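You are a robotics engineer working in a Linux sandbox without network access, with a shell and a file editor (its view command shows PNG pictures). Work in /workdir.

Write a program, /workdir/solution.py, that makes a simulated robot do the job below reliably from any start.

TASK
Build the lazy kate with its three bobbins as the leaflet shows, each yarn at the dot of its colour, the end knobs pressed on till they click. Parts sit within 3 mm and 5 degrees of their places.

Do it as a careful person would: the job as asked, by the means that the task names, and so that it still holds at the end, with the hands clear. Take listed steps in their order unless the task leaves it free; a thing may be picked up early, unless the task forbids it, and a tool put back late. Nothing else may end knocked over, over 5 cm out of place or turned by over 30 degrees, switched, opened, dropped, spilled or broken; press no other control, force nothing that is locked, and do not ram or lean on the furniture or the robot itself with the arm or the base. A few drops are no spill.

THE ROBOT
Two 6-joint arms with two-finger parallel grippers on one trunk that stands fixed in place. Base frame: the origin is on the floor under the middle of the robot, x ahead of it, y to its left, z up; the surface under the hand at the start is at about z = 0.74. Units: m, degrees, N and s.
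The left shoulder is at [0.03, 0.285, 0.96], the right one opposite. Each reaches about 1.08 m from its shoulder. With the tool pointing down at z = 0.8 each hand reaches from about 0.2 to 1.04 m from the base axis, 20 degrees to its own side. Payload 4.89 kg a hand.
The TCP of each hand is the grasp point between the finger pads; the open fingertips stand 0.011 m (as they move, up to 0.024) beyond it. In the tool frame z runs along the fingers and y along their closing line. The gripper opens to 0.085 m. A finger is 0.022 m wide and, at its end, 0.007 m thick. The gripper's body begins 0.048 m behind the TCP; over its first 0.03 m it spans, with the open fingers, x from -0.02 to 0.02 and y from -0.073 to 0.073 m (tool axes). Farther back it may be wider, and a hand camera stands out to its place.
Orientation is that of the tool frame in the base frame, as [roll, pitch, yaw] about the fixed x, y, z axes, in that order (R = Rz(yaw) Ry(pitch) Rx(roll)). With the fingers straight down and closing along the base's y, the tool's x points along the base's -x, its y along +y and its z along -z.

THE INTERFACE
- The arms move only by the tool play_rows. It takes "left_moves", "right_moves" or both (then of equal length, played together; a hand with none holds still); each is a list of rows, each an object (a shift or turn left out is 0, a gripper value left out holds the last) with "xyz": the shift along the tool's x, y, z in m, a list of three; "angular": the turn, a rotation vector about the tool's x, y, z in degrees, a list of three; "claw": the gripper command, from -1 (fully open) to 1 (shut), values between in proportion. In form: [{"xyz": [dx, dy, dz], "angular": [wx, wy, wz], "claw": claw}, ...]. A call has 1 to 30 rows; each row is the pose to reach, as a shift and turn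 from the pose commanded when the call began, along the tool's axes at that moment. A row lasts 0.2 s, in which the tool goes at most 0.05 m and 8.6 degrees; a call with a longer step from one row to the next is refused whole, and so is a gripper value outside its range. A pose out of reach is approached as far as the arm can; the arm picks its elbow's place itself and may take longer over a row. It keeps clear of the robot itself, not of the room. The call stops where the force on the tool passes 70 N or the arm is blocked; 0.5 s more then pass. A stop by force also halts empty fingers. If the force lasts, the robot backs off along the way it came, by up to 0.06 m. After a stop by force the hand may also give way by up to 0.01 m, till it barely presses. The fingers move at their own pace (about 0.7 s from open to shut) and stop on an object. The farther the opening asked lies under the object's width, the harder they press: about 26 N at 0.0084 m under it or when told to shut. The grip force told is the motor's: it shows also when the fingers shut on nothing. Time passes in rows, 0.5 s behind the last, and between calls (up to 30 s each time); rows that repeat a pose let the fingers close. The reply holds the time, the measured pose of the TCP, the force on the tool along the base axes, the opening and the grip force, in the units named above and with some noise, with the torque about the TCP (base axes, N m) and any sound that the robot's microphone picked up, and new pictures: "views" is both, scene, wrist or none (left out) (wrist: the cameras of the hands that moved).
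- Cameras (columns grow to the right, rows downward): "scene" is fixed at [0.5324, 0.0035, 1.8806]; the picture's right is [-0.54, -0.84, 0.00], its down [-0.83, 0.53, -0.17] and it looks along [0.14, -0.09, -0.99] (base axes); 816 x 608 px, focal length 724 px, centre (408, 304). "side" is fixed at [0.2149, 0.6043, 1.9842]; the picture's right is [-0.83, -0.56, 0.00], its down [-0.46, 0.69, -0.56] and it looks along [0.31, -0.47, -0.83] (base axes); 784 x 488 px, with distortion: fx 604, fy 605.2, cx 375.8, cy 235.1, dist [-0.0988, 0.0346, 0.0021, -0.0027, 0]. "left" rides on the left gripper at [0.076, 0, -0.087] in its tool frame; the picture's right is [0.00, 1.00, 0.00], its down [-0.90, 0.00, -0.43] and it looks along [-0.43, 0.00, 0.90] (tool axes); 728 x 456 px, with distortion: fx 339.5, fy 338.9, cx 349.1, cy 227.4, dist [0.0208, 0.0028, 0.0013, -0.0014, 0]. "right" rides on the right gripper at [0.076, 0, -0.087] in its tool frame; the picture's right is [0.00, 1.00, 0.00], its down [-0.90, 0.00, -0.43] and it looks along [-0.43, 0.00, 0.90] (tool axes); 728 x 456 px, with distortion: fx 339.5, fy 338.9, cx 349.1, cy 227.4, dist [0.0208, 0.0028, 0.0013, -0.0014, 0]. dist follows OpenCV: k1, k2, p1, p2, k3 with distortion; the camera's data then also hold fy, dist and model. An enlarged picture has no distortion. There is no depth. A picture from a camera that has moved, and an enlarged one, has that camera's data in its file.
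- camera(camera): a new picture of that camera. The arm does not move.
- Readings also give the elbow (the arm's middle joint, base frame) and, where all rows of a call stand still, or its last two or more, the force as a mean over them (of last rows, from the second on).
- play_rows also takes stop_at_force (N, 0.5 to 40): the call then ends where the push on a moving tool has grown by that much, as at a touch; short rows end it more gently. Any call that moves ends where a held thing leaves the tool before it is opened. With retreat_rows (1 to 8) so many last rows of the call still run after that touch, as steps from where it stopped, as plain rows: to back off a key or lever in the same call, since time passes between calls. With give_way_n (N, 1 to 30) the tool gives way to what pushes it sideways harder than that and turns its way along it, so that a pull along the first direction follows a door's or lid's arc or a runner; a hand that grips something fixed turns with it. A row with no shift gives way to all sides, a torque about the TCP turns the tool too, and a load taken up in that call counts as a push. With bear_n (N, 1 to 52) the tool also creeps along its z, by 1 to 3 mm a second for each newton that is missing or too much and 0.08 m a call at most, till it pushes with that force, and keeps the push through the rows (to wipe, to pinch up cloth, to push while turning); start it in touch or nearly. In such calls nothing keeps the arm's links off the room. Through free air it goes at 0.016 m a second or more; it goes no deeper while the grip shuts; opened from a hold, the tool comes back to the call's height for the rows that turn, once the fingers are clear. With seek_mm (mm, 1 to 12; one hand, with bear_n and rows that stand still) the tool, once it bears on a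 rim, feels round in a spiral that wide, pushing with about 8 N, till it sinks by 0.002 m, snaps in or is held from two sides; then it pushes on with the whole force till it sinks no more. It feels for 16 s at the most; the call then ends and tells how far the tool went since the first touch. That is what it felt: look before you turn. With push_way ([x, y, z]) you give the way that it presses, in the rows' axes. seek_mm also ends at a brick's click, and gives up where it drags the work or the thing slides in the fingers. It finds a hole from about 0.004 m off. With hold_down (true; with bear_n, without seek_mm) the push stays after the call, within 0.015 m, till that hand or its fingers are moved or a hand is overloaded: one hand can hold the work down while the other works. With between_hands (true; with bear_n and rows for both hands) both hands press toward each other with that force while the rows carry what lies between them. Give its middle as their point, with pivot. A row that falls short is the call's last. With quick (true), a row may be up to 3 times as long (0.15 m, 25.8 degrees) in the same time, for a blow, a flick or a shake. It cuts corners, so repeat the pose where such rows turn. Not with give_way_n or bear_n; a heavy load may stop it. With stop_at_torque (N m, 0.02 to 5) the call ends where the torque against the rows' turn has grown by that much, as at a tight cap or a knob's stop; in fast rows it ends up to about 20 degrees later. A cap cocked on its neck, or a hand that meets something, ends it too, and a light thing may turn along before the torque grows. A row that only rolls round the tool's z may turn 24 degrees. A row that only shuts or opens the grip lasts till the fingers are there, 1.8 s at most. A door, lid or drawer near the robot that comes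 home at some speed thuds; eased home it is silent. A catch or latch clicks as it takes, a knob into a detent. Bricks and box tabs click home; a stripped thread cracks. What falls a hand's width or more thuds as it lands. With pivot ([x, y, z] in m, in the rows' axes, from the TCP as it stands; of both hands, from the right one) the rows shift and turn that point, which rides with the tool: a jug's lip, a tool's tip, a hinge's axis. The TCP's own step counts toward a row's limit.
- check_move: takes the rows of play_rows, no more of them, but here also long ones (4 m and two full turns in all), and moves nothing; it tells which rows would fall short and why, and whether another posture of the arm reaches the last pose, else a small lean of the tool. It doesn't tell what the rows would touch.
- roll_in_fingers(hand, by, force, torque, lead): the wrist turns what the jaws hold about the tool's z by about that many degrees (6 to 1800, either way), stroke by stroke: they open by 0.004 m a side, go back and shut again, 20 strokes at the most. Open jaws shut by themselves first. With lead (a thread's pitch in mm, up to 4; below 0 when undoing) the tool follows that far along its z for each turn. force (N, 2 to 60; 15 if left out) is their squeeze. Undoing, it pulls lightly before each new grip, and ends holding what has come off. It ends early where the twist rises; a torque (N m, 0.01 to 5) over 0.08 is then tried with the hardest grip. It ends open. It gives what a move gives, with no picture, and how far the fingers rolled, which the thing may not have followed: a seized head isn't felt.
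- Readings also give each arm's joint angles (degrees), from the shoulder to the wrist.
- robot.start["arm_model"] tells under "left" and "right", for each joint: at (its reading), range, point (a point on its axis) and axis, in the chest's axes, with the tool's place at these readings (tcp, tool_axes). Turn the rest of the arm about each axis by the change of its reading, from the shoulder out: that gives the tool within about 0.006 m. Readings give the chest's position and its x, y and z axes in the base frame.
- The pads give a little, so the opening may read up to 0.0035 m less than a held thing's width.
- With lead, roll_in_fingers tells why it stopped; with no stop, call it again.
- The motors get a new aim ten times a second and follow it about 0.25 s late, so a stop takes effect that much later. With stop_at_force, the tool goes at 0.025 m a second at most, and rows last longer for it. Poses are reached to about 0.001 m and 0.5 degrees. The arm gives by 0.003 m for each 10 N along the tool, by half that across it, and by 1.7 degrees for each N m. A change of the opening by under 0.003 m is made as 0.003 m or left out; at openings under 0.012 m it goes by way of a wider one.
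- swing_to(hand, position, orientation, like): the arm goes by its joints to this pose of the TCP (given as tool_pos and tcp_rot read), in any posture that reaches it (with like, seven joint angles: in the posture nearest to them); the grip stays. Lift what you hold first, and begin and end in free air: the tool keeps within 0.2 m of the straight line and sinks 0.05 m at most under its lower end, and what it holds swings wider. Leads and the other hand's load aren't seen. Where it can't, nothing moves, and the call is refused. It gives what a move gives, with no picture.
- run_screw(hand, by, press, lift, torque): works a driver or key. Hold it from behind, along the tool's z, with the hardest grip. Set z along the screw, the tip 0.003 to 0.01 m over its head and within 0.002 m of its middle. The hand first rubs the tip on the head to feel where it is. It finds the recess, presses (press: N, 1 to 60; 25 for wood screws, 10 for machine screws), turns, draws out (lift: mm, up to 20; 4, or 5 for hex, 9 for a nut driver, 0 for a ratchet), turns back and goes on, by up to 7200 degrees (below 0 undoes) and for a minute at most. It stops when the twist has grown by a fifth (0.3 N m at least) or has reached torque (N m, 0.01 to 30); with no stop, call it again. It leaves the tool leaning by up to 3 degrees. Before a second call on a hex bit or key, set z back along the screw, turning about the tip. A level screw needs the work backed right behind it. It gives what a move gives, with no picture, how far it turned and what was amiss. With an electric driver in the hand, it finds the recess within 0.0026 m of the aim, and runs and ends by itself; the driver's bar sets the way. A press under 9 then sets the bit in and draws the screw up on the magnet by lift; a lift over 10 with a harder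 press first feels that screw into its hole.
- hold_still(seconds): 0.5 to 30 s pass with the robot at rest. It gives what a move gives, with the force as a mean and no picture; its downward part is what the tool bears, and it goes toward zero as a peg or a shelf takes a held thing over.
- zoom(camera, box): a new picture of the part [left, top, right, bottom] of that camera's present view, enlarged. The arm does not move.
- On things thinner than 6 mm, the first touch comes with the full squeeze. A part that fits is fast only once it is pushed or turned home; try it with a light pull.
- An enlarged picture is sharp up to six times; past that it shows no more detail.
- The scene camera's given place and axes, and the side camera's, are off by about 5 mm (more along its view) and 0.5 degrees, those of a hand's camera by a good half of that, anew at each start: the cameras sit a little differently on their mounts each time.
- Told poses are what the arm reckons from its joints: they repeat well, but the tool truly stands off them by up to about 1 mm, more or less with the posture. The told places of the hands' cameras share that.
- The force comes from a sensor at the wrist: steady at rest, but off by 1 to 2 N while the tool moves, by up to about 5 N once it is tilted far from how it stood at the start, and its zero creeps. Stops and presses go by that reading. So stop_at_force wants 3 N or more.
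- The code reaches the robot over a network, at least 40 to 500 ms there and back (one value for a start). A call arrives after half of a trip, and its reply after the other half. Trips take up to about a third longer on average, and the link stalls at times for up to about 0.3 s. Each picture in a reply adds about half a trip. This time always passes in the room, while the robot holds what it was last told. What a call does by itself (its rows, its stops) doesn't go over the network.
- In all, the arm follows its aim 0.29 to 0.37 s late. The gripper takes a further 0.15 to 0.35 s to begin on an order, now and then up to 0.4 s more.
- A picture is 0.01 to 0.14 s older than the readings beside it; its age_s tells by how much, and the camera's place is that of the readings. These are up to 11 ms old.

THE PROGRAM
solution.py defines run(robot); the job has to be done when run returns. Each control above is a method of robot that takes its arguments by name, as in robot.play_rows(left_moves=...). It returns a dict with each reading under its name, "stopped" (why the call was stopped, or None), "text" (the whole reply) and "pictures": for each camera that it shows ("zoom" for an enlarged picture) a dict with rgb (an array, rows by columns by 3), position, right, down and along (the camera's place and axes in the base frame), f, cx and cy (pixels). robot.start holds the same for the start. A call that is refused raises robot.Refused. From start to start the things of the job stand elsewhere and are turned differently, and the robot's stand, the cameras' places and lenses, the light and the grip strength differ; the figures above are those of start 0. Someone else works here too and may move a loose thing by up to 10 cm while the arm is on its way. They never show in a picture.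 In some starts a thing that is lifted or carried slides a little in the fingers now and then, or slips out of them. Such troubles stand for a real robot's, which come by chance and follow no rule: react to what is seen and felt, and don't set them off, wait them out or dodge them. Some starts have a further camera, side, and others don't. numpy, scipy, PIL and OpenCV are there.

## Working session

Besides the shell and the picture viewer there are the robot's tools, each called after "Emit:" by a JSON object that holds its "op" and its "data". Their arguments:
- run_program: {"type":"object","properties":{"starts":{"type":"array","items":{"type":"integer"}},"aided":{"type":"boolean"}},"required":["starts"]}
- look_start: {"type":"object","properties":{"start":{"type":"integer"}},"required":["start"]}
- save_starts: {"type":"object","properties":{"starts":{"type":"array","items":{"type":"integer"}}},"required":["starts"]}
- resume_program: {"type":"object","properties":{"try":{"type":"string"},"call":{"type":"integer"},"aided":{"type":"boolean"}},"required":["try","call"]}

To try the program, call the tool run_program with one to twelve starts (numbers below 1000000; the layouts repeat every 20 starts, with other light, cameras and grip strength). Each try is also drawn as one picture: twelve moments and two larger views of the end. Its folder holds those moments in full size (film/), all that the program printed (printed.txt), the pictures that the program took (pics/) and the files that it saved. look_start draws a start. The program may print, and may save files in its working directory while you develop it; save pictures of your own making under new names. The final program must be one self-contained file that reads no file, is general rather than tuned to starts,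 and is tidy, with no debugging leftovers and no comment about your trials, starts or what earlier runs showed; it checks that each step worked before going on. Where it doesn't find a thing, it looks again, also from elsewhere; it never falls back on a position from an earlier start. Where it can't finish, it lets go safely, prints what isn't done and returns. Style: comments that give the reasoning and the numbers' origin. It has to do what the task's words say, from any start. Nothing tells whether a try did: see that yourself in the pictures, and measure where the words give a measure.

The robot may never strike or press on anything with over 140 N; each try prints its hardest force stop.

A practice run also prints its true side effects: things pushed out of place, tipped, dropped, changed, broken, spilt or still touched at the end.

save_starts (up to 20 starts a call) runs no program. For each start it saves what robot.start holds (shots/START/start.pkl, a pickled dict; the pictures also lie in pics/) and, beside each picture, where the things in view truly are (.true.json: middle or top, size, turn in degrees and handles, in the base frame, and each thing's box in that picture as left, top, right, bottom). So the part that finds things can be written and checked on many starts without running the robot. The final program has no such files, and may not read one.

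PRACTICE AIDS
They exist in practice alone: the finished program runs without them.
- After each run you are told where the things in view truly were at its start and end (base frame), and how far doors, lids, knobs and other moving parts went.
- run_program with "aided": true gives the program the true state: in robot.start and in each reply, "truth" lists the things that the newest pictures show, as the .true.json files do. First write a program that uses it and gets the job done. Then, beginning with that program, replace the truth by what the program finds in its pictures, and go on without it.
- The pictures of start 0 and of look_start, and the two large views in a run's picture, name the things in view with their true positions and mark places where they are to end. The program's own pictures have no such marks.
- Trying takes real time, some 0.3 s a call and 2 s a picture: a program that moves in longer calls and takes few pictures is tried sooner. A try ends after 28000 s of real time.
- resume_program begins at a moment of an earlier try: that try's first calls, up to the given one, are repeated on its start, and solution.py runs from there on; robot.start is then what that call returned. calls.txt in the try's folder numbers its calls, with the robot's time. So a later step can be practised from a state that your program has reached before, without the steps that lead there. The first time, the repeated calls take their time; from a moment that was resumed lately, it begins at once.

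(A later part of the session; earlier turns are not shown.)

```bash
cd /workdir && sed -n 420,749p src/f_job.py
```

```text
        high = hand.within_reach(clear.raised(max(26 * MM, self.safe_level(hand, clear) - clear.p[2])))
        hand.move(hand.aim, clear, high, step=[FAST, 12 * MM, FAST], opening=opening_for(load))

    def put_down(self, hand, place):
        """Stand the load on a free spot; or, if the grip does not allow that, lay it where a better one can be had."""
        load, table = hand.load, self.table
        turns = [load.upright(yaw) if load.tilt < 55 else load.level(yaw) for yaw in (0, 45, -45, 90, -90)]
        if load.shape is TIPPED_BAR:        # 12 mm wide and 26 high, it falls flat from a lean of 25 degrees on
            turns = [R @ turn([1, 0, 0], lean) for R in turns for lean in (35, -35)]
        worst = 2 if load.tilt > 55 and load.kind != "rod" else 8       # only a grasp rated under 6 stands it up
        for spot, R in itertools.product(table.free_spots([0.68, 0.3 * hand.outward]), turns):
            floor = table.floors(spot, 0)[0]
            thing = Thing(load.name, resting(load.shape, R @ load.pose.R, spot, floor))
            tool = thing.pose * load.pose.inverse()
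            if load.shape is TIPPED_BAR:
                fallen = spot + 12 * MM * unit(thing.pose.axis * [1, 1, 0])
                thing = Thing("bar", resting(BAR, turn(UP, heading(thing.pose.R[:, 0])), fallen, floor))
            others = [other for other in table.things() if other.hull[:, 2].max() > floor + 2 * MM]
            gaps = (min(other.distance(thing.hull).min(), thing.distance(other.hull).min()) for other in others)
            if (all(table.floors(point, 8 * MM) == [floor] for point in thing.hull[::1 + len(thing.hull) // 24])
                    and all(gap >= 18 * MM for gap in gaps)
                    and clearance(tool, opening_for(load), others) > 8 * MM
                    and self.options(hand, thing, place)[0][0] < worst
                    and hand.reaches(tool)):
                self.travel(hand, tool.raised(15 * MM))
                hand.move(tool.raised(-8 * MM), step=2.5 * MM, stop_at_force=4)
                self.release(hand)
                table.loose.append(thing)
                return
        raise Setback(f"there is no room to put the {load.name} down")

    def hand_over(self, giver, place):
        """Pass a rod that is held crosswise to the other hand, which takes it by its top. Returns that hand.

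        The rod slants at 45 degrees in free air, so that each hand leans by only that much."""
        taker, grip = self.other(giver), plain_grip("rod")
        slant = turn([1, 0, 0], -45 * taker.outward)        # tips a rod's top toward the taker
        top = np.array([0.6, 0.05 * taker.outward, self.table.level + 0.36])
        taking = Pose(top, slant @ pointing_down(-90 * taker.outward) @ grip.pose.R) * grip.pose.inverse()
        R = min([slant.T @ pointing_down(yaw) for yaw in (-90, 90)],
                key=lambda R: angle_between(R @ giver.load.pose.axis, slant[:, 2]))
        R = swing(R @ giver.load.pose.axis, slant[:, 2]) @ R
        self.travel(giver, Pose(top - R @ giver.load.pose.p, R))
        self.fly(taker, taking * Pose([0, 0, -0.09]), opening=opening_for(grip))
        taker.move(taking * Pose([0, 0, -0.06]))
        taker.move(taking, step=5 * MM, stop_at_force=6)
        if not taker.reply["stopped"]:
            taker.move(taker.aim, opening=0)
        if not taker.grips(ROD):
            taker.move(taker.aim, taking * Pose([0, 0, -0.09]), opening=opening_for(grip))
            self.put_down(giver, place)
            raise Setback("the other hand did not get hold of the rod")
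        taker.load, giver.load = Load.taken(giver.carried(), taker.pose), None
        giver.move(giver.aim, giver.aim * Pose([0, 0, -0.06]), step=15 * MM, opening=opening_for(grip))
        return taker

    # Putting together

    def gauge(self, hand):
        """Measure how the load sits in the fingers, since it may have slid or tipped between the pads."""
        held, closing = hand.carried(), hand.pose.R[:, 1]
        shape = held.shape.squashed(1, hand.opening / held.shape.width, 1) if held.kind == "washer" else held.shape
        view = hand.look(held.hull, 18 * MM, at_load=True)
        # A shift along the line of sight changes the picture least, and so is tried in five times longer steps.
        sight = unit(held.middle - view.camera.p)
        ways = [np.cross(sight, closing), closing, 5 * sight]

        def fitted(pose, spans, odds):
            shifts = grid(np.array(spans) * MM, 0.4 * MM, ways)
            pose, score = fit([view], shape, [pose], shifts, 0.4 * MM, [1.5 * MM] * 3 + [1.5] * 3)
            return pose, score * odds

        # Mostly it sits as it was taken. So "slid" and "tipped" have to fit clearly better to be believed.
        slid = fitted(held.pose, [15, 1.2, 2.8], 0.9)
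        fits = [fitted(held.pose, [2, 1.6, 0], 1), slid]
        middle = Pose(slid[0](held.shape.middle))
        for ticks in (-4, -3, -2, -1, 1, 2, 3, 4):      # a tick moves its rim by 2 mm
            by = ticks * min(0.075, 2 * MM / np.linalg.norm(held.shape.half[::2]))
            tipped = middle.nudged(np.r_[0, 0, 0, closing * by]) * middle.inverse() * slid[0]
            tipped, _ = search([view], shape, [tipped], grid(np.array([6, 0, 2]) * MM, 0.8 * MM, ways), 0.8 * MM)
            fits.append(fitted(tipped, [1.2, 0.4, 1.2], 0.86))
        pose, score = max(fits, key=lambda found: found[1])
        if score < SEEN:
            raise Setback(f"the {held.name} is not seen clearly in the fingers")
        hand.load = Load(held.name, hand.pose.inverse() * pose)

    def gauge_rod(self, hand):
        """A polished rod mirrors what is round it, and only its head shows well. That gives the line of
        sight on which the head lies; a touch of the foot can tell the rest."""
        held = hand.carried()
        view = hand.look(held.pose.p, 24 * MM, at_load=True)
        shifts = grid(np.array([1.8, 22]) * MM, 0.25 * MM, [hand.pose.R[:, 1], held.pose.axis])
        pose, score = fit([view], ROD_HEAD, [held.pose], shifts, 0.25 * MM, [0.2 * MM] * 3 + [0] * 3)
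        if score > 1.25 * SEEN:
            hand.load = Load("rod", hand.pose.inverse() * pose)

    def gauge_foot(self, hand, waiting):
        """Measure a rod's slant between the pads on its foot. That shows but faintly against the
        wood, so it is seen against two patches of it, to either side of the hole."""
        load, views = hand.load, []
        for side in (-1, 1):
            hand.move(waiting * Pose([0, side * 14 * MM, 0]))
            view = hand.look(hand.pose(load.foot), 24 * MM, at_load=True)
            view.camera, view.blockers = hand.pose.inverse() * view.camera, []      # the foot rests in the tool frame
            views.append(view)
        shifts = grid(np.array([16, 1.5]) * MM, 0.3 * MM, load.pose.R.T[:2])
        pose, score = search(views, ROD_FOOT, [load.pose], shifts, 0.3 * MM)
        if score > 1.5 * SEEN:
            axis = load.pose.p - pose(-ROD.height * UP)
            hand.load = Load("rod", Pose(load.pose.p, swing(load.pose.axis, axis) @ load.pose.R))

    def bare_length(self, place):
        """How much of the rod still shows."""
        return TOPS["rod"] - max([0] + [pose.p[2] for (name, at), pose in self.table.built.items()
                                        if name != "rod" and (at == place or name == "bar")])

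    def stance(self, hand, load, place):
        """Where to hold a load so that the camera sees both it and its place: (overreach, yaw, tool pose).

        A rod waits 55 mm over its hole; the rest 30 mm over the rod's tip and 35 mm aside."""
        base, stances = self.table.base, []
        yaws = sorted(range(90, -91, -30), key=lambda yaw: abs(yaw - self.favoured))
        for yaw in [half_turn(heading(base.R[:, 0]))] if load.kind == "bar" else yaws:
            over = load.over(base(PLACES[place] + (55 * MM if load.kind == "rod" else TOPS["rod"] + 30 * MM) * UP), yaw)
            inward = np.copysign(1, turn(UP, yaw)[:, 1] @ (hand.shoulder - base.p))
            aside = {"rod": [0, 0, 0], "bar": [0, 48 * inward, 0]}.get(load.kind, [35, 0, 0])
            waiting = over.shifted(turn(UP, yaw) @ aside * MM)
            stances.append((max(hand.overreach(over), hand.overreach(waiting)), yaw, waiting))
        return min(stances, key=lambda stance: stance[0])

    def sight_tip(self, hand, place):
        """Measure a rod's tip, and take the base to stand right under it."""
        known, length = self.table.base * Pose(PLACES[place] + TOPS["rod"] * UP), min(self.bare_length(place), 45 * MM)
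        view = hand.look([known.p, known(-length * UP)], 14 * MM)
        doubt = [2 * MM, 2 * MM, 0.3 * MM, 0.5, 0.5, 0]
        tip, score = fit([view], rod_top(length), [known], grid(5 * MM, 0.4 * MM), 0.4 * MM, doubt)
        if score < 0.75 * SEEN:     # it mirrors the wood round it
            raise Setback("a rod's tip is not where it should be")
        self.table.base = self.table.base.shifted((tip.p - known.p) * [1, 1, 0])
        return tip.p

    def poise(self, hand, entry, within):
        """Come to rest, lined up, a little over the pose in which the load enters."""
        hand.move(entry.raised(22 * MM), entry.raised(12 * MM), step=[FAST, 10 * MM])
        hand.line_up(entry, hand.load.foot, within)

    def lower(self, hand, entry, depth):
        """Feel the load down to depth under entry at the most, slowly where chamfers meet. Returns how far it sank."""
        over = hand.pose.p[2] - entry.p[2]
        stages = (2 * MM, 4 * MM), (-min(6 * MM, depth), 1.6 * MM), (-depth, 5 * MM if depth > 40 * MM else 2.5 * MM)
        levels, steps = zip(*[(level, step) for level, step in stages if level < over])
        hand.move(*[hand.aim.raised(level - over) for level in levels], step=steps, stop_at_force=7)
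        return entry.p[2] - hand.pose.p[2]

    def plant(self, hand, place, yaw, probe):
        """Stand a rod in its hole. Returns whether it went in."""
        self.gauge_rod(hand)
        self.sight_base(hand, self.table.base(PLACES[place]), 75 * MM)
        load, waiting = hand.load, hand.aim
        entry = load.over(self.table.base(PLACES[place]) + turn(UP, yaw)[:, 0] * probe * 3 * MM, yaw)
        self.poise(hand, entry, 0.6 * MM)
        sunk = self.lower(hand, entry, HOLE_DEPTH + 17 * MM)
        if sunk > HOLE_DEPTH - 7 * MM:
            return True
        # The foot has met the base's top, which shows where on its line of sight the head truly is.
        sight = load.pose.p - CAMERA_AT
        hand.load = Load("rod", load.pose.shifted(sight * np.clip(sunk, -9 * MM, 6 * MM) / (sight @ load.pose.axis)))
        hand.move(hand.aim.raised(40 * MM), step=15 * MM)
        self.gauge_foot(hand, waiting)
        return False

    def thread(self, hand, place, yaw, probe):
        """Lead a part down its rod as far as the hand has room. Returns whether it went on."""
        self.gauge(hand)
        load, tip = hand.load, self.sight_tip(hand, place)
        # How far off its bore still finds the tip, whose flat end has a radius of 1.8 mm.
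        play = (1.3 if load.kind == "knob" else 3) * MM
        entry, depth = load.over(tip + turn(UP, yaw)[:, 0] * probe * play, yaw), self.bare_length(place) + MM
        while depth > 5 * MM and clearance(entry.raised(-depth), opening_for(load), self.table.kate()) < 2.5 * MM:
            depth -= 2 * MM
        self.poise(hand, entry, 0.3 * play)
        needed = min(depth - 3 * MM, (8 if load.kind == "knob" else 20) * MM)       # a knob meets its catch 11 mm down
        return self.lower(hand, entry, depth) > needed

    def bridge(self, hand, place, yaw, probe):
        """Lay the bar over the three rods. Returns whether it went on.

        Its holes find a tip from 1.5 mm off, and each tip has 1.2 mm of play. So all three are
        measured, from higher up and farther aside, where the hand hides none of them."""
        waiting, (along, across, _) = hand.aim, turn(UP, yaw).T
        aside = across * np.copysign(55 * MM, across @ (waiting.p - self.table.base.p))
        hand.move(hand.within_reach(waiting.shifted(aside + 0.115 * UP)))
        tips = np.array([self.sight_tip(hand, each) for each in range(3)])
        row = turn(UP, heading(tips[2] - tips[0]))
        middles = tips @ row - PLACES       # where each tip would have the bar's middle, in the row's axes
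        middle = row @ (middles.min(axis=0) + middles.max(axis=0)) / 2

        # The tip under the camera and the bar, seen together from close by, tie the row to the hand.
        hand.move(waiting)
        self.gauge(hand)
        load, near = hand.load, int(np.argmin(tips @ along))
        middle += self.sight_tip(hand, near) - tips[near] + along * probe * 0.7 * MM
        entry = load.over(middle, yaw + half_turn(heading(row[:, 0]) - heading(load.upright(yaw) @ load.pose.R[:, 0])))
        self.poise(hand, entry, 0.4 * MM)

        # Were one end to miss, the bar would tip in the pads and wedge on the other rods. So it first goes
        # just past the tips' 3 mm cones. There a miss bears 1.2 N or more, on an arm of about 0.1 m.
        free = hand.burden()
        self.lower(hand, entry, 4.5 * MM)
        if hand.reply["stopped"] or abs(hand.burden() - free) @ [1, 1 / 0.1] > 1.8:
            return False
        return self.lower(hand, entry, self.bare_length(place) + MM) > 20 * MM

    def insert(self, hand, place):
        """After two misses the aim is varied between the pads, the way in which the camera judges worst."""
        means = {"rod": self.plant, "bar": self.bridge}.get(hand.load.kind, self.thread)
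        for probe in (0, 0, 1, -1, 0, 2, -2):
            _, yaw, waiting = self.stance(hand, hand.load, place)
            self.travel(hand, hand.within_reach(waiting))
            if means(hand, place, yaw, probe):
                return
        if hand.load.kind != "rod":
            self.put_down(hand, place)
        raise Setback("a part did not go in")

    def confirm(self, hand, name, place, yaws):
        """Whether the part is seen at its place and height: from where the hand is (None), or from a side."""
        thing = Thing(name, self.table.base * Pose(PLACES[place] + TOPS[name.split()[-1]] * UP))
        shape = rod_top(TOPS["rod"]) if name == "rod" else thing.shape
        for yaw in yaws:
            if yaw is not None or name == "bar":
                above = thing.pose.p * [1, 1, 0] + (self.table.level + SAFE_HEIGHT + 75 * MM) * UP
                self.travel(hand, hand.within_reach(Pose(above, pointing_down(yaw or 0))), opening=FULL_OPEN)
            view = hand.look(thing.pose(shape.hull), 12 * MM)
            shifts = grid(np.array([1.6, 1.6, 4]) * MM, 0.8 * MM, np.eye(3))
            pose, score = fit([view], shape, [thing.pose], shifts, 0.8 * MM, [MM, MM, 2 * MM, 1, 1, 1])
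            # The task allows 3 mm. Heights are judged less well: 4.5 mm is half of the thinnest layer.
            if score > SEEN and np.all(abs(pose.p - thing.pose.p) < np.array([3, 3, 4.5]) * MM):
                self.table.add(thing, place)
                return True
        return False

    def add(self, name, place):
        """Fetch one part, build it in, and see that it sits."""
        # A part that was let go or lost over its place may have ended there after all.
        if self.aimed_at == (name, place) and not self.holder():
            if self.confirm(self.nearest(self.table.base.p), name, place, (0, 60)):
                return
        hand = self.holder() or self.pick(name, place)
        for _ in range(2):      # a part that lay on its side is set right, after being moved if need be
            if hand.load.tilt > 38 and name == "rod" and np.hypot(*hand.load.pose.p[:2]) > BITES["rod"] + 15 * MM:
                hand = self.hand_over(hand, place)
            elif hand.load.tilt > 38 or hand.load.shape is TIPPED_BAR:
                self.put_down(hand, place)
                hand = self.pick(name, place)
        self.aimed_at = name, place
        self.insert(hand, place)
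        self.release(hand)
        if not self.confirm(hand, name, place, (None, 0, 60, -60)):
            raise Setback(f"the {name} is not seen in its place")

    def press(self, name, place):
        """The pads would slide along a knob before it clicks, so the shut fingertips push on its top."""
        top = self.table.base(PLACES[place] + TOPS[name] * UP)
        hand = self.nearest(top)
        for lean in (0, -15, -30):      # leaning back, the arm reaches farther
            tool = pressing(top, heading(top - hand.shoulder), lean)
            if not hand.overreach(tool.raised(25 * MM)):
                break
        self.travel(hand, tool.raised(8 * MM), opening=0)
        for force in (34, 40):      # push fits take 30 N at the most
            # The arm gives 3 mm for each 10 N, so the rows have to lead well past the knob's top.
            hand.move(tool.raised(-35 * MM), step=1.5 * MM, stop_at_force=force)
            hand.move(tool.raised(25 * MM))
            if self.left.clicks + self.right.clicks > len(self.clicked):
                self.clicked.add(place)
                return
        raise Setback("the knob did not click")

    def persist(self, step, *part):
        """Try a step until it works, with a fresh look round after each setback."""
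        for attempt, self.favoured in enumerate(FAVOURED_YAWS):
            try:
                if attempt and part:
                    self.look_round(attempt, part[0])
                return step(*part)
            except self.mishaps as setback:
                print("Setback:", setback)
        raise Setback(f"{len(FAVOURED_YAWS)} attempts failed")

    def parts(self, kind):
        """One layer's parts as (name, place)."""
        places = [1] if kind == "bar" else range(3)
        return [(f"{self.yarns[place]} core" if kind == "core" else kind, place) for place in places]

    def build(self):
        self.persist(self.prepare)
        for kind in TOPS:
            # A lying part goes last, when the others have left room to stand it up.
            toppled = {thing.name for thing in self.table.loose if thing.lies}
            for name, place in sorted(self.parts(kind), key=lambda part: part[0] in toppled):
                self.persist(self.add, name, place)
                if kind == "knob":
                    self.persist(self.press, name, place)

    def undone(self):
        if not self.yarns:
            return ["the whole build"]
        left = [part for kind in TOPS for part in self.parts(kind) if part not in self.table.built]
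        left += [("click", place) for place in range(3) if place not in self.clicked]
        return [f"{name} at the {self.yarns[place]} dot" for name, place in left]

    def withdraw(self, hand):
        """Set down what the hand still holds, and take it clear."""
        for step in (lambda: hand.load and self.put_down(hand, 1), lambda: self.park(hand)):
            try:
                step()
            except self.mishaps as setback:
                print("Setback:", setback)


def run(robot):
    job = Job(robot)
    try:
        job.build()
    except Setback as setback:
        print("Giving up:", setback)
    for hand in job.hands:
        job.withdraw(hand)
    print("Not done: " + ", ".join(job.undone()) if job.undone() else "The lazy kate is built.")
```

```bash
cd /workdir && cat src/e_hand.py && cat src/z_log.py
```

```text
# ------------------------------------------------------------------ moving

FULL_OPEN = 85 * MM
HALF_FINGER = 11 * MM                       # a finger is 22 mm wide
CAMERA_AT = np.array([76, 0, -87]) * MM     # the hand camera in the tool frame
FAST = 45 * MM                              # a row's length in free air; 50 mm are allowed
STRETCH = 0.79                              # from the second joint to the fourth; by arm_model 0.817 at the most


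def pointing_down(yaw, lean=0):
    """At yaw 0 the fingers close along y and the camera is on the robot's side. A lean above 0 lifts that side."""
    return turn(UP, yaw) @ turn([0, 1, 0], lean) @ np.diag([-1.0, 1.0, -1.0])


def camera_on(point, R, distance, off):
    """The tool pose of orientation R whose camera sees point from distance, off degrees from the tool's z."""
    ray = np.array([-np.sin(np.radians(off)), 0, np.cos(np.radians(off))])
    return Pose(point - R @ (CAMERA_AT + distance * ray), R)


def tip_reach(opening):
    """How far the fingertips stand beyond the TCP: they ride on 57 mm links, 11 mm out when open, 24 when shut."""
    return 0.024 - 0.057 + np.sqrt(0.057 ** 2 - (opening / 2 - 0.006) ** 2)


def pressing(point, yaw, lean):
    """The tool's pose in which the shut fingertips, or their lower edge if they lean, are at point."""
    R = pointing_down(yaw, lean)
    return Pose(point - R @ [-HALF_FINGER * np.sign(lean), 0, tip_reach(0)], R)


@functools.lru_cache(maxsize=None)
def gripper(millimetres):
    """The gripper at this opening, as boxes (the camera's first) and as points on them, in the tool frame.

    The spans (mm) are the task's figures, filled in from pictures of the hand."""
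    gap, tip = millimetres / 2, tip_reach(millimetres * MM) / MM
    spans = [((62, 100), (-14, 14), (-118, -80)), ((-56, -31), (-18, 18), (-124, -80)),
             ((-42, 42), (-42, 42), (-300, -95)), ((-20, 20), (-73, 73), (-100, -48))]
    for side in (-1, 1):
        spans += [((-11, 11), (side * gap, side * (gap + 7.5)), (tip - 38, tip)),
                  ((-9, 9), (side * (gap + 7.5), side * (gap + 15)), (tip - 42, tip - 6)),
                  ((-18, 18), (side * gap, side * (gap + 38)), (tip - 65, tip - 41))]
    boxes, points = [], []
    for span in np.sort(spans):
        size = np.ptp(span, axis=1)
        boxes.append((Board(size), Pose(np.r_[span[:2].mean(axis=1), span[2, 1]] * MM)))
        ticks = [np.linspace(*ends, min(8, 2 + int(length / 6))) for ends, length in zip(span, size)]
        lattice = np.array(list(itertools.product(*ticks)))
        points.append(lattice[np.any(np.isclose(lattice[..., None], span), axis=(1, 2))] * MM)
    return boxes, np.concatenate(points)


def clearance(tool, opening, things):
    """The least gap between the gripper, on its way straight down to this pose, and the things that reach up to it."""
    boxes, points = gripper(round(opening / MM))
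    points, gaps, hulls = tool(points), [], []
    for thing in things:
        top = thing.hull[:, 2].max()
        overlap = top - points[:, 2].min() - 1.5 * MM       # heights are good to 1.5 mm
        rises = np.arange(0, overlap, 8 * MM)[:, None, None] * UP
        if len(rises):
            gaps.append(thing.distance(points[points[:, 2] < top + 10 * MM] + rises).min())
            hulls += list(tool.inverse()(thing.hull - rises))
    return min(gaps + [box.distance(np.concatenate(hulls) - at.p).min() for box, at in boxes]) if gaps else 1.0


class Load(Thing):
    """A thing in the fingers, placed in the tool frame."""

    def __init__(self, name, pose):
        super().__init__(name, pose)
        self.foot = pose(-self.shape.height * UP)
        self.tilt = angle_between(pose.axis, -UP)

    @classmethod
    def taken(cls, thing, tool):
        """The flat pads centre the thing, and square it to their closing line."""
        pose = tool.inverse() * thing.pose
        axis = unit(pose.axis * [1, 0, 1])
        if thing.shape is CORE and axis[2] > 0:     # either end will do as its top
            axis = -axis
        R = np.column_stack([np.cross([0, 1, 0], axis), [0, 1, 0], axis])
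        return cls(thing.name, Pose(pose(thing.shape.middle) * [1, 0, 1] - R @ thing.shape.middle, R))

    def upright(self, yaw):
        """The tool's orientation, about yaw, in which the load stands upright."""
        R = pointing_down(yaw)
        return swing(R @ self.pose.axis, UP) @ R

    def level(self, yaw):
        """The tool's orientation, about yaw, in which the load lies level."""
        R = pointing_down(yaw)
        return swing(R @ self.pose.axis, R @ self.pose.axis * [1, 1, 0]) @ R

    def over(self, point, yaw):
        """The tool's pose in which the load stands upright with its lower end at point."""
        R = self.upright(yaw)
        return Pose(point - R @ self.foot, R)


class Hand:
    """One arm with its gripper and camera."""

    def __init__(self, robot, side):
        self.robot, self.side = robot, side
        self.outward = 1 if side == "left" else -1
        self.shoulder = np.array([0.06, 0.42 * self.outward, 0.96])     # where the first two joints' axes cross
        self.clicks = 0             # heard during this hand's moves
        self.read(robot.start)
        self.aim = self.pose        # the commanded pose, from which rows are reckoned
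        self.lens = View(robot.start["pictures"][side])
        self.eye = self.pose.inverse() * self.lens.told
        self.mount = Pose()         # how the camera sits off its told place
        self.load = None

    def read(self, reply):
        self.reply = reply
        self.pose = Pose(reply[self.side + "_tool_pos"],
                         Rotation.from_euler("xyz", reply[self.side + "_tcp_rot"], degrees=True).as_matrix())
        self.opening = reply[self.side + "_width"]
        sounds = [line for line in reply["text"].splitlines() if line.startswith("heard")]
        self.clicks += sum("snap" in sound or "click" in sound for sound in sounds)

    def rows_to(self, targets, step):
        """Poses from the aim through the targets, at most 8 degrees and a step (one, or one a target) apart."""
        poses, last = [], self.aim
        for target, step in zip(targets, np.broadcast_to(step, len(targets))):
            six = last.offset_to(target)
            count = int(np.ceil(max(np.linalg.norm(six[:3]) / step, np.degrees(np.linalg.norm(six[3:])) / 8, 1e-6)))
            poses += [last.nudged(six * k / count) for k in range(1, count + 1)]
            last = target
        return poses

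    def row(self, pose):
        relative = self.aim.inverse() * pose
        angular = Rotation.from_matrix(relative.R).as_rotvec(degrees=True)
        return {"xyz": relative.p.tolist(), "angular": angular.tolist()}

    def move(self, *targets, step=FAST, opening=None, **feel):
        """Go through the targets, and come to rest. With options to feel its way by, the move may end early."""
        poses = self.rows_to(targets, step)
        poses += poses[-1:] * (not feel)
        for first in range(0, len(poses), 30):
            part = poses[first:first + 30]
            rows = [self.row(pose) for pose in part]
            if opening is not None:
                rows[0]["claw"] = float(np.clip(1 - 2 * opening / FULL_OPEN, -1, 1))
            self.read(self.robot.play_rows(**{self.side + "_moves": rows}, **feel))
            self.aim = part[-1]
            if self.reply["stopped"]:
                break
        # The arm's own aim shifts unseen where it stops or falls short, so ours is drawn toward the readings.
        error = self.aim.offset_to(self.pose)
        off, turned = np.linalg.norm(error[:3]), np.degrees(np.linalg.norm(error[3:]))
        astray = self.reply["stopped"] or off > 8 * MM or turned > 2
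        self.aim = self.pose if astray else self.aim.nudged(0.4 * error)
        if self.load and not self.grips(self.load.shape):
            lost, self.load = self.load, None
            raise Setback(f"the {lost.name} has left the fingers")
        if astray and not feel:
            raise Setback(f"the {self.side} arm did not arrive: {self.reply['stopped']}")

    def grips(self, shape):
        """Whether the opening fits the shape; pads and rubber give by a few millimetres."""
        return -2.5 * MM < shape.width - self.opening < (10 * MM if shape is WASHER else 4 * MM)

    def burden(self):
        """At rest: the upward force on the tool, and the torque about the fingers' closing line."""
        self.read(self.robot.hold_still(seconds=0.6))
        force, torque = self.reply[self.side + "_force"], self.reply[self.side + "_wrist_torque"]
        return np.array([force[2], torque @ self.pose.R[:, 1]])

    def line_up(self, target, point, within):
        """Steer out what joint friction leaves between a point of the tool and its place in target.

        The tool sinks 2 mm with each correction, so that no joint has to reverse for the way down."""
        for _ in range(4):
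            error = (self.pose * Pose(point)).offset_to(target * Pose(point)) * [1, 1, 0, 1, 1, 1]
            if np.linalg.norm(error[:2]) < within and abs(error[5]) < within / 0.1:     # the bar's ends are 0.1 m out
                break
            self.move((self.aim * Pose(point)).nudged(0.7 * error).raised(-2 * MM) * Pose(-point))

    def overreach(self, pose):
        """By how much the arm would be stretched too far. The lengths are those of arm_model.

        The arm folds in an upright plane that passes 134 mm outside the wrist, and the 100 mm link
        between its fourth joint and the wrist lies in that plane, square to the tool."""
        wrist = pose([0, 0, -0.242]) - self.shoulder
        ahead = np.sqrt(max(wrist[0] ** 2 + wrist[1] ** 2 - 0.134 ** 2, 1e-6))
        way = turn(UP, heading(wrist) + self.outward * np.degrees(np.arctan2(0.134, ahead)))[:, 0]
        link = 0.1 * unit([-pose.axis[2], pose.axis @ way])
        return max(0, ahead - link[0] - np.sqrt(max(STRETCH ** 2 - (wrist[2] - link[1]) ** 2, 0)))

    def within_reach(self, pose):
        """The pose, drawn in level toward the shoulder as far as need be."""
        return pose.shifted(unit((self.shoulder - pose([0, 0, -0.242])) * [1, 1, 0]) * self.overreach(pose))

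    def reaches(self, pose):
        """The robot's own word on it, where there is any hope."""
        if self.overreach(pose) >= 30 * MM:
            return False
        return "fall short" not in self.robot.check_move(**{self.side + "_moves": [self.row(pose)]})["text"]

    def carried(self):
        return Thing(self.load.name, self.pose * self.load.pose)

    def look(self, points=None, margin=0, at_load=False):
        """A picture: the whole view, or the part round these points, at most six times enlarged."""
        if points is None:
            picture = self.robot.camera(camera=self.side)["pictures"][self.side]
        else:
            camera = self.pose * self.eye * self.mount
            ways = np.vstack([camera.R.T[:2], -camera.R.T[:2]])
            pixels = self.lens.project(np.reshape(points, (-1, 1, 3)) + margin * ways, camera).reshape(-1, 2)
            pixels = np.clip(pixels, 0, self.lens.size)
            half = self.lens.size * np.clip(np.max(np.ptp(pixels, axis=0) / self.lens.size), 1 / 6, 0.98) / 2
            middle = np.clip((pixels.min(0) + pixels.max(0)) / 2, half, self.lens.size - half)
            box = np.r_[middle - half, middle + half].tolist()
            picture = self.robot.zoom(camera=self.side, box=box)["pictures"]["zoom"]
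        view = View(picture, self.mount)
        boxes = gripper(round(self.opening / MM))[0][4 if at_load else 1:]      # only the fingers can hide a load
        view.blockers = [(box, self.pose * at) for box, at in boxes]
        if self.load and not at_load:
            view.blockers.append((self.load.shape, self.carried().pose))
        return view
import sys,time,traceback
np.set_printoptions(precision=4,suppress=True,linewidth=200)
_F=open('log.txt','w')
def LOG(*a): print(*a,file=_F,flush=True)
_move=Hand.move
def move(h,*t,**o):
    try: return _move(h,*t,**o)
    finally:
        r=h.reply;extra=[l for l in r['text'].split('\n') if not l.startswith(('left','right','chest','time'))]
        LOG('  ',h.side[0],r['time'],sys._getframe(1).f_code.co_name,np.round(t[-1].p,4),'e',np.round((h.pose.p-t[-1].p)*1000,1),np.degrees(t[-1].offset_to(h.pose)[3:]).round(1),'F',r[h.side+'_force'],'w',h.opening,{k:v for k,v in o.items() if k!='step'} or '',[e[:160] for e in extra] or '')
Hand.move=move
_fit=fit
def fit(views,shape,poses,shifts,step,doubt):
    t0=time.process_time();poses=list(poses);p,s=_fit(views,shape,poses,shifts,step,doubt);g=poses[len(poses)//2]
    if sys._getframe(1).f_code.co_name!='fitted' or sys._getframe(1).f_locals['odds']>0.88: LOG('    fit',sys._getframe(1).f_code.co_name,f'{s:.2f}',p.p,'d',((p.p-g.p)*1000).round(1),'lean',np.degrees(p.axis[:2]).round(1),f'n{len(poses)} {time.process_time()-t0:.1f}s')
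    return p,s
def _wrap(name,after=None):
    f=getattr(Job,name)
    def g(self,*a):
        if not after: LOG('==',name,[x for x in a if isinstance(x,(str,int))])
        try: r=f(self,*a)
        except Setback as e: LOG('!!',name,e);raise
        except Exception: LOG('!!',name,traceback.format_exc());raise
        if after: LOG('   ',name,after(self,r,*a))
        return r
    setattr(Job,name,g)
def _things(s,*a): return ' | '.join(f"{t.name} {t.middle.round(3)} {t.score:.2f}{' L' if t.lies else ''}" for t in s.table.things())
for n in('add','press','put_down','hand_over','draw_out'):_wrap(n)
_wrap('prepare',lambda s,r:(s.yarns,s.table.level,_things(s)));_wrap('look_round',lambda s,r,*a:_things(s))
_wrap('calibrate',lambda s,r,h:(h.mount.p*1000,Rotation.from_matrix(h.mount.R).as_rotvec(degrees=True),s.table.base.p,heading(s.table.base.R[:,0])))
_wrap('options',lambda s,r,h,t,p:r and f'{h.side} yaw {heading(-r[0][2].R[:,0]):.0f} lean {angle_between(r[0][2].axis,-UP):.0f} rating {r[0][0]:.1f} gap {r[0][1]*1000:.1f}')
_wrap('gauge',lambda s,r,h:f'{(h.load.pose.p*1000).round(1)} {np.degrees(h.load.pose.axis[:2]).round(1)} yaw {heading(h.load.pose.R[:,0]):.1f}')
_wrap('gauge_rod',lambda s,r,h:f'{(h.load.pose.p*1000).round(1)}')
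_wrap('pick',lambda s,h,n,p:f'{(h.load.pose.p*1000).round(1)} {np.degrees(h.load.pose.axis[:2]).round(1)}')
_wrap('lower',lambda s,r,h,e,d,*a:f'depth {(e.p[2]-h.pose.p[2])*1000:.1f} of {d*1000:.1f} off {((e(h.load.foot)-h.pose(h.load.foot))[:2]*1000).round(1)}')
import pickle
_LOOKS=[]
_look=Hand.look
class _Spy:
    def __init__(s,r):
        s._r=r;s.truth=None;s.n=0
        if 'left' not in r.start.get('pictures',{}) or 'right' not in r.start['pictures']:
            P={k:r.camera(camera=k)['pictures'][k] for k in('left','right')};s.start={**r.hold_still(seconds=0.5),'pictures':P}
    def __getattr__(s,k):
        v=getattr(s._r,k)
        if k in('start','Refused') or not callable(v): return v
        def f(**a):
            s.n+=1;r=v(**a)
            if k in('zoom','camera'): s.truth=r.get('truth');s.pic={q:w for q,w in list(r['pictures'].values())[0].items() if q!='rgb'}
            return r
        return f
def look(h,*a,**k):
    v=_look(h,*a,**k);who=sys._getframe(1).f_code.co_name
    _LOOKS.append(dict(who=who,n=h.robot.n,side=h.side,pose=(h.pose.p,h.pose.R),opening=h.opening,mount=(h.mount.p,h.mount.R),pic=h.robot.pic,truth=h.robot.truth,load=h.load and (h.load.name,h.load.pose.p,h.load.pose.R)))
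    LOG('    look',who,'call',h.robot.n)
    T=h.robot.truth
    if T and who.startswith('gauge'):
        T=T['things'] if isinstance(T,dict) else T;m=h.carried().middle
        for t in T:
            if np.linalg.norm(np.array(t['centre'])-m)<0.04: LOG('    TRUTH',t['name'],'d',((np.array(t['centre'])-m)@h.pose.R*1000).round(1),'tilt',t.get('tilt'))
    return v
Hand.look=look
_run=run
def run(robot):
    try: _run(_Spy(robot))
    except Exception: LOG(traceback.format_exc());raise
    finally:
FAVOURED_YAWS=FAVOURED_YAWS[:6]

_burden=Hand.burden
def burden(h):
    r=_burden(h);LOG('    burden',r);return r
Hand.burden=burden
_wrap('locate',lambda s,r,*a:f'{r.name} {r.middle} axis {r.pose.axis.round(2)}')
_wrap('locate_lying_rod',lambda s,r,*a:f'{r.name} {r.middle} axis {r.pose.axis.round(2)}')
_streak=streak
def streak(v,r):
    e,t=_streak(v,r);LOG('    streak',e.round(4).tolist(),np.round(t,2));return e,t
_wrap('gauge_foot',lambda s,r,h,w:f'{(h.load.pose.p*1000).round(1)} foot {(h.load.foot*1000).round(1)}')
```

```bash
cd /workdir && ls runs/052_start379 && cat runs/052_start379/printed.txt | head -30 && sed -n 28,80p runs/052_start379/calls.txt | cut -c1-260
```

```text
calls.txt
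film
film.png
pics
printed.txt
solution.py
Setback: the rod is not seen in its place
Setback: the whorl has left the fingers
Setback: the flange is not where it was
The lazy kate is built.
28 69.2 s play_rows
29 69.7 s zoom
30 70.7 s check_move
31 72.6 s play_rows
32 76.3 s play_rows
33 78.4 s play_rows
34 82.6 s play_rows
35 83.0 s zoom
36 83.8 s zoom
37 86.0 s play_rows
38 88.5 s play_rows
39 90.5 s play_rows
40 92.1 s play_rows
41 92.7 s zoom
42 94.5 s play_rows
43 95.0 s zoom
44 98.8 s play_rows
45 99.3 s zoom
46 100.0 s zoom
47 102.2 s play_rows
48 103.6 s play_rows
49 105.2 s play_rows
50 106.7 s play_rows
51 108.2 s play_rows
52 112.8 s play_rows
53 115.8 s play_rows
54 116.2 s zoom
55 119.0 s play_rows
56 119.5 s zoom
57 122.6 s play_rows
58 123.1 s zoom
59 127.8 s play_rows
60 128.3 s zoom
61 132.9 s play_rows
62 133.4 s camera
63 140.1 s play_rows
64 140.6 s zoom
65 143.8 s play_rows
66 144.3 s zoom
67 148.8 s play_rows
68 149.4 s check_move
69 153.1 s play_rows
70 154.8 s play_rows
71 155.3 s zoom
72 157.7 s play_rows
73 158.1 s zoom
74 158.9 s check_move
75 161.6 s play_rows
76 163.5 s play_rows
77 165.4 s play_rows
78 170.2 s play_rows
79 174.1 s play_rows
80 175.7 s play_rows
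```

```bash
cd /workdir && cat src/a_head.py && sed -n 1,234p src/c_view.py
```

```text
"""Build the lazy kate as its leaflet shows.

The leaflet's order is: the three rods into the base, thin ends up; over each rod a washer, a whorl, the wound
core of its dot's colour and a flange; the top bar over all three; and a knob on each rod, pressed till it clicks.

The scene camera tells roughly where each part is, by its colour and outline. A bore finds a rod only from 1 to
3 mm off, which is less than the cameras' mounts are off. So the hand cameras are first calibrated on the base.
They then measure each part by fitting its outline to the edges in enlarged pictures: before it is gripped, in the
fingers, and in its place. The last stretch of each approach is felt by force.

A check that fails raises Setback. The job then looks round afresh and tries that step again.
"""

import copy
import functools
import itertools

import cv2
import numpy as np
from scipy.optimize import least_squares
from scipy.spatial.transform import Rotation

MM = 0.001
UP = np.array([0.0, 0.0, 1.0])


class Setback(Exception):
    """A step went otherwise than planned. The job then looks round and tries again."""


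# ---------------------------------------------------------------- geometry

def unit(v):
    v = np.asarray(v, float)
    return v / np.maximum(np.linalg.norm(v, axis=-1, keepdims=True), 1e-12)


def turn(axis, degrees):
    """The rotation matrix about an axis."""
    return Rotation.from_rotvec(unit(axis) * np.radians(degrees)).as_matrix()


def angle_between(a, b):
    return float(np.degrees(np.arccos(np.clip(unit(a) @ unit(b), -1, 1))))


def heading(v):
    """The direction of v in the plan, in degrees from x."""
    return float(np.degrees(np.arctan2(v[1], v[0])))


def half_turn(degrees):
    """The same line's heading between -90 and 90."""
    return (degrees + 90) % 180 - 90


def swing(a, b):
    """The smallest rotation that takes direction a to direction b."""
    axis = np.cross(a, b)
    if np.linalg.norm(axis) < 1e-9:     # in line: any axis across them will do
        axis = np.cross(a, [0.6, 0.8, 0.1])
    return turn(axis, angle_between(a, b))


def crossing(starts, throughs):
    """The point nearest to the lines that lead from each start through a second point."""
    ways = unit(np.subtract(throughs, starts))
    across = np.eye(3) - ways[:, :, None] * ways[:, None]
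    return np.linalg.solve(across.sum(axis=0), np.einsum("nij,nj->i", across, starts))


class Pose:
    """A rigid placement: pose(points) maps the thing's own axes to the outer frame."""

    def __init__(self, p=(0, 0, 0), R=None):
        self.p = np.array(p, float)
        self.R = np.eye(3) if R is None else np.array(R, float)

    def __call__(self, points):
        return np.asarray(points, float) @ self.R.T + self.p

    def __mul__(self, other):
        return Pose(self(other.p), self.R @ other.R)

    def inverse(self):
        return Pose(-self.p @ self.R, self.R.T)

    def shifted(self, by):
        return Pose(self.p + by, self.R)

    def raised(self, by):
        return self.shifted(UP * by)

    def nudged(self, six):
        """Shifted and turned (radians, about its own origin) along the outer axes."""
        return Pose(self.p + six[:3], Rotation.from_rotvec(six[3:]).as_matrix() @ self.R)

    def offset_to(self, other):
        """The six numbers that nudge this pose into the other."""
        return np.r_[other.p - self.p, Rotation.from_matrix(other.R @ self.R.T).as_rotvec()]

    @property
    def axis(self):
        return self.R[:, 2]


# ------------------------------------------------------------------ seeing

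DARK = 25               # added to a picture, so that grain in the dark is no large relative change
GREY = 125              # stands for "no change" where two pictures are compared
EDGE_STEP = 0.08        # a relative change of colour well above the grain: about 5 % in each channel
FINE_PIXEL = 0.22 * MM  # with pixels under this, both edges of a 0.8 mm chamfer show apart


class View:
    """A picture with its camera. mount corrects the told camera pose."""

    def __init__(self, picture, mount=Pose()):
        self.rgb = np.ascontiguousarray(picture["rgb"], np.float32)
        axes = np.array([picture["right"], picture["down"], picture["along"]], float).T
        self.told = Pose(picture["position"], Rotation.from_matrix(axes).as_matrix())
        self.camera = self.told * mount
        self.focal = np.array([picture["f"], picture.get("fy", picture["f"])], float)
        self.centre = np.array([picture["cx"], picture["cy"]], float) - 0.5     # told from the first pixel's corner
        self.dist = picture.get("dist")
        self.size = np.array(self.rgb.shape[1::-1])
        self.blockers = []      # (shape, pose) of what may hide the thing looked at
        self._blurred = {}

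    def project(self, points, camera=None):
        """The points' pixels, by OpenCV's lens model."""
        camera = camera or self.camera
        q = (np.asarray(points, float) - camera.p) @ camera.R
        depth = np.maximum(q[..., 2], 1e-3)
        x, y = np.clip(q[..., 0] / depth, -2, 2), np.clip(q[..., 1] / depth, -2, 2)
        if self.dist is not None:
            k1, k2, p1, p2, k3 = self.dist
            r = x * x + y * y
            gain = 1 + r * (k1 + r * (k2 + r * k3))
            x, y = x * gain + 2 * p1 * x * y + p2 * (r + 2 * x * x), y * gain + p1 * (r + 2 * y * y) + 2 * p2 * x * y
        return np.stack([x, y], -1) * self.focal + self.centre

    def contains(self, pixels, margin=3):
        return np.all((pixels >= margin) & (pixels <= self.size - 1 - margin), axis=-1)

    def pixel_size(self, point):
        """How wide a pixel is (m) at the point's depth."""
        return float((point - self.camera.p) @ self.camera.axis / self.focal[0])

    def at_height(self, point, z):
        """Where the line of sight through point (or each of several) meets the level z."""
        ray = point - self.camera.p
        return self.camera.p + ray * (z - self.camera.p[2]) / ray[..., 2:]

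    def hidden(self, points, blockers=None):
        """Whether a blocker (taken as its enclosing box) lies between the camera and each point."""
        hidden = np.zeros(points.shape[:-1], bool)
        for shape, pose in self.blockers if blockers is None else blockers:
            back = pose.inverse()
            eye = back(self.camera.p) - shape.middle
            rays = back(points) - shape.middle - eye + 1e-12
            a, b = (-shape.half - eye) / rays, (shape.half - eye) / rays
            enter, leave = np.minimum(a, b).max(-1), np.maximum(a, b).min(-1)
            hidden |= (enter < leave) & (enter < 1) & (leave > 0)
        return hidden

    def change_since(self, before):
        """The picture divided by an earlier one from the same place, so that only what has changed has edges."""
        change = copy.copy(self)
        change.rgb, change._blurred = GREY * (self.rgb + DARK) / (before.rgb + DARK) - DARK, {}
        return change

    def blurred(self, sigma):
        if sigma not in self._blurred:
            self._blurred = {sigma: cv2.GaussianBlur(self.rgb, (0, 0), sigma) + DARK}       # only the last is kept
        return self._blurred[sigma]

    @staticmethod
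    def sample(image, pixels):
        """The image's values between its pixels. remap takes only short rows, so the list is folded."""
        flat = np.asarray(pixels, np.float32).reshape(-1, 2)
        padded = np.pad(flat, ((0, -len(flat) % 1024), (0, 0))).reshape(-1, 1024, 2)
        values = cv2.remap(image, padded, None, cv2.INTER_LINEAR, borderMode=cv2.BORDER_REPLICATE)
        return values.reshape(-1, *image.shape[2:])[:len(flat)].reshape(*pixels.shape[:-1], *image.shape[2:])

    def edges_of(self, shape, pose):
        """The shape's visible edge points (own axes), their pixels and their normals in the picture."""
        points, tangents = shape.outline(pose.inverse()(self.camera.p), self.pixel_size(pose.p) < FINE_PIXEL)
        pixels = self.project(pose(points))
        along = unit(self.project(pose(points + tangents * 1e-4)) - pixels)
        keep = self.contains(pixels) & ~self.hidden(pose(points))
        return points[keep], pixels[keep], along[keep][:, ::-1] * [1, -1]

    def scores(self, shape, pose, shifts, sigma):
        """How well the picture's edges follow the outline (0 to 1), for each shift of the pose."""
        points, _, normals = self.edges_of(shape, pose)
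        if len(points) < 8:
            return np.zeros(len(shifts))
        thin = slice(None, None, 1 + len(points) // 160)       # more points cost time and tell no more
        points, normals = points[thin], normals[thin]
        image, scores = self.blurred(sigma), []

        def contrast(pixels, way):
            return np.linalg.norm(np.log(self.sample(image, pixels + way) / self.sample(image, pixels - way)), axis=-1)

        for first in range(0, len(shifts), 256):        # in batches, to keep the arrays small
            pixels = self.project(pose(points) + shifts[first:first + 256, None])
            across, along = contrast(pixels, sigma * normals), contrast(pixels, sigma * normals[:, ::-1] * [1, -1])
            # Texture and crossing edges change the picture along the outline too, and so earn nothing.
            scores.append(np.mean((across - along) / (across + along + EDGE_STEP) * self.contains(pixels), axis=1))
        return np.concatenate(scores)

    def match(self, shape, pose, reach, sigma):
        """For each outline point the nearest clear edge within reach pixels across it, with a weight."""
        points, pixels, normals = self.edges_of(shape, pose)
        if len(points) == 0:
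            return points, pixels, normals, np.zeros(0)
        offsets = np.arange(-reach - 1.5, reach + 1.6, 0.5)
        line = pixels[:, None] + offsets[:, None] * normals[:, None]
        side = normals[:, None, ::-1] * [1, -1]
        profile = sum(self.sample(self.blurred(sigma), line + side * k * sigma) for k in (-1.5, 0, 1.5)) / 3
        profile /= profile.mean(axis=1, keepdims=True)      # an edge counts alike in light and shade
        slope = np.linalg.norm(profile[:, 4:] - profile[:, :-4], axis=-1) * sigma
        left, middle, right = slope[:, :-2], slope[:, 1:-1], slope[:, 2:]
        offsets = offsets[3:-3]
        clear = (middle >= left) & (middle > right)
        strength = clear * middle ** 2 / (middle ** 2 + EDGE_STEP ** 2)
        best = np.arange(len(points)), np.argmax(strength * np.exp(-(offsets / reach) ** 2), axis=1)
        # A parabola through three slopes places the edge between the samples.
        fine = 0.25 * (left[best] - right[best]) / np.minimum(left[best] - 2 * middle[best] + right[best], -1e-9)
        found = offsets[best[1]] + np.clip(fine, -0.5, 0.5)
        return points, pixels + found[:, None] * normals, normals, strength[best]


def grid(span, step, axes=((1, 0, 0), (0, 1, 0))):
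    """All shifts up to span (one for all, or one for each axis) along the axes."""
    ticks = [np.arange(-int(s / step), int(s / step) + 1) * step for s in np.broadcast_to(span, len(axes))]
    return np.stack(np.meshgrid(*ticks), -1).reshape(-1, len(axes)) @ np.array(axes, float)


def search(views, shape, poses, shifts, step):
    """The best of the poses under the best of the shifts, which lie step apart; and its score.

    The pictures are blurred by a good half of a step, so that no edge slips between two shifts."""
    best = None
    for pose in poses:
        score = np.mean([view.scores(shape, pose, shifts, round(max(0.7, 0.6 * step / view.pixel_size(pose.p)), 1))
                         for view in views], axis=0)
        if best is None or score.max() > best[1]:
            best = pose.shifted(shifts[score.argmax()]), float(score.max())
    return best


def misfit(view, matches, pose, camera=None):
    """How far (pixels) each outline point lies across from the edge that it was matched to."""
    points, pixels, normals, _ = matches
    return np.sum((view.project(pose(points), camera) - pixels) * normals, axis=1)


def refine(views, shape, prior, doubt, reaches):
    """The pose that fits the outline to the edges, which are sought within each of the reaches (pixels) in turn.

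    doubt: how far (3 x m, 3 x degrees) the prior pose may be off."""
    pose, doubt = prior, np.array(doubt, float) * np.repeat([1, np.radians(1)], 3) + 1e-7
    for reach in reaches:
        matches = [view.match(shape, pose, reach, max(0.7, reach / 4)) for view in views]
        clear = np.concatenate([m[3] for m in matches])
        if len(clear) < 8:
            break

        def errors(trial):
            return np.concatenate([misfit(view, m, trial) for view, m in zip(views, matches)])

        for _ in range(3):
            error = errors(pose)
            slopes = np.stack([(errors(pose.nudged(d * 1e-5)) - error) / 1e-5 for d in np.eye(6)], 1) * doubt
            # Neighbouring points err together, so each counts as if it were good to 2 pixels only.
            weight = clear / (1 + (3 * error / reach) ** 2) / 2 ** 2
            off = prior.offset_to(pose) / doubt
            step = np.linalg.solve(slopes.T * weight @ slopes + np.eye(6), slopes.T @ (weight * error) + off)
            pose = pose.nudged(-doubt * step)
    return pose


def agreement(views, shape, pose):
    """The outline's score in the view that bears it out least, on a scale (0.25 mm) that is alike for all fits."""
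    sigmas = [round(max(0.8, 0.25 * MM / view.pixel_size(pose.p)), 1) for view in views]
    return float(min(view.scores(shape, pose, np.zeros((1, 3)), sigma)[0] for view, sigma in zip(views, sigmas)))


def fit(views, shape, poses, shifts, step, doubt):
    """Search, then refine. Returns the pose and its agreement with the pictures."""
    pose, _ = search(views, shape, poses, shifts, step)
    reach = max(3, 1.2 * step / min(view.pixel_size(pose.p) for view in views))
    pose = refine(views, shape, pose, doubt, np.geomspace(reach, 1.5, 5).round(1))
    return pose, agreement(views, shape, pose)


def tint_of(rgb):
    """Log red/green, log blue/green and log brightness."""
    log = np.log(rgb + 6)       # lifted, so that grain in the dark is no colour
    return np.stack([log[..., 0] - log[..., 1], log[..., 2] - log[..., 1], log.mean(-1)], -1)


def streak(view, rod):
    """A lying rod's two ends, seen on the level of its guessed middle, and how thick each of them looks.

    Its flanks mirror the ground, so it has no outline to fit. But its back differs from what lies 6 mm to either
    side. The picture is sampled in strips along the rod, 1 mm a row and 0.5 mm a column."""
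    lengthwise, sideways, best = np.arange(-115, 116) * MM, np.arange(-60, 61) * MM / 2, None
    for by in np.arange(-9, 9.1, 0.5):
        along, across, _ = turn(UP, heading(rod.pose.axis) + by).T
        points = rod.middle + lengthwise[:, None, None] * along + sideways[:, None] * across
        strip = tint_of(view.sample(view.blurred(1), view.project(points))) * [1, 1, 0.4]      # shade counts less
        ridge = np.maximum(0, np.sum((strip[:, 12:-12] - strip[:, :-24]) * (strip[:, 12:-12] - strip[:, 24:]), axis=-1))
        # The rod is the run along which a narrow band gains the most over a middling value.
        gain = np.cumsum(cv2.blur(ridge / (ridge + EDGE_STEP ** 2), (7, 1)) - 0.4, axis=0)
        run = gain - np.minimum.accumulate(gain)
        if best is None or run.max() > best[0]:
            last, column = np.unravel_index(run.argmax(), run.shape)
            first = gain[:last + 1, column].argmin()
            best = run.max(), points[[first, last], column + 12], strip[first:last, column:column + 25]
    _, ends, strip = best
    if len(strip) < 100:        # two thirds of a rod
        raise Setback("the rod is not where it was")

    def thickness(rows):
        """Across the thin end, the shaft's pattern shows at three quarters of its width."""
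        end, shaft, ticks = np.median(rows[10:22], axis=0), np.median(rows[30:42], axis=0), np.arange(-12, 13)

        def mismatch(scale, shift):
            scaled = [np.interp(ticks / scale + shift, ticks, channel) for channel in shaft.T]
            return np.sum(np.diff(end.T - scaled) ** 2)

        thin, thick = [min(mismatch(scale, shift) for shift in np.arange(-1.5, 1.6, 0.25)) for scale in (0.75, 1)]
        return np.log(thin / thick)

    return ends, [thickness(strip), thickness(strip[::-1])]
```

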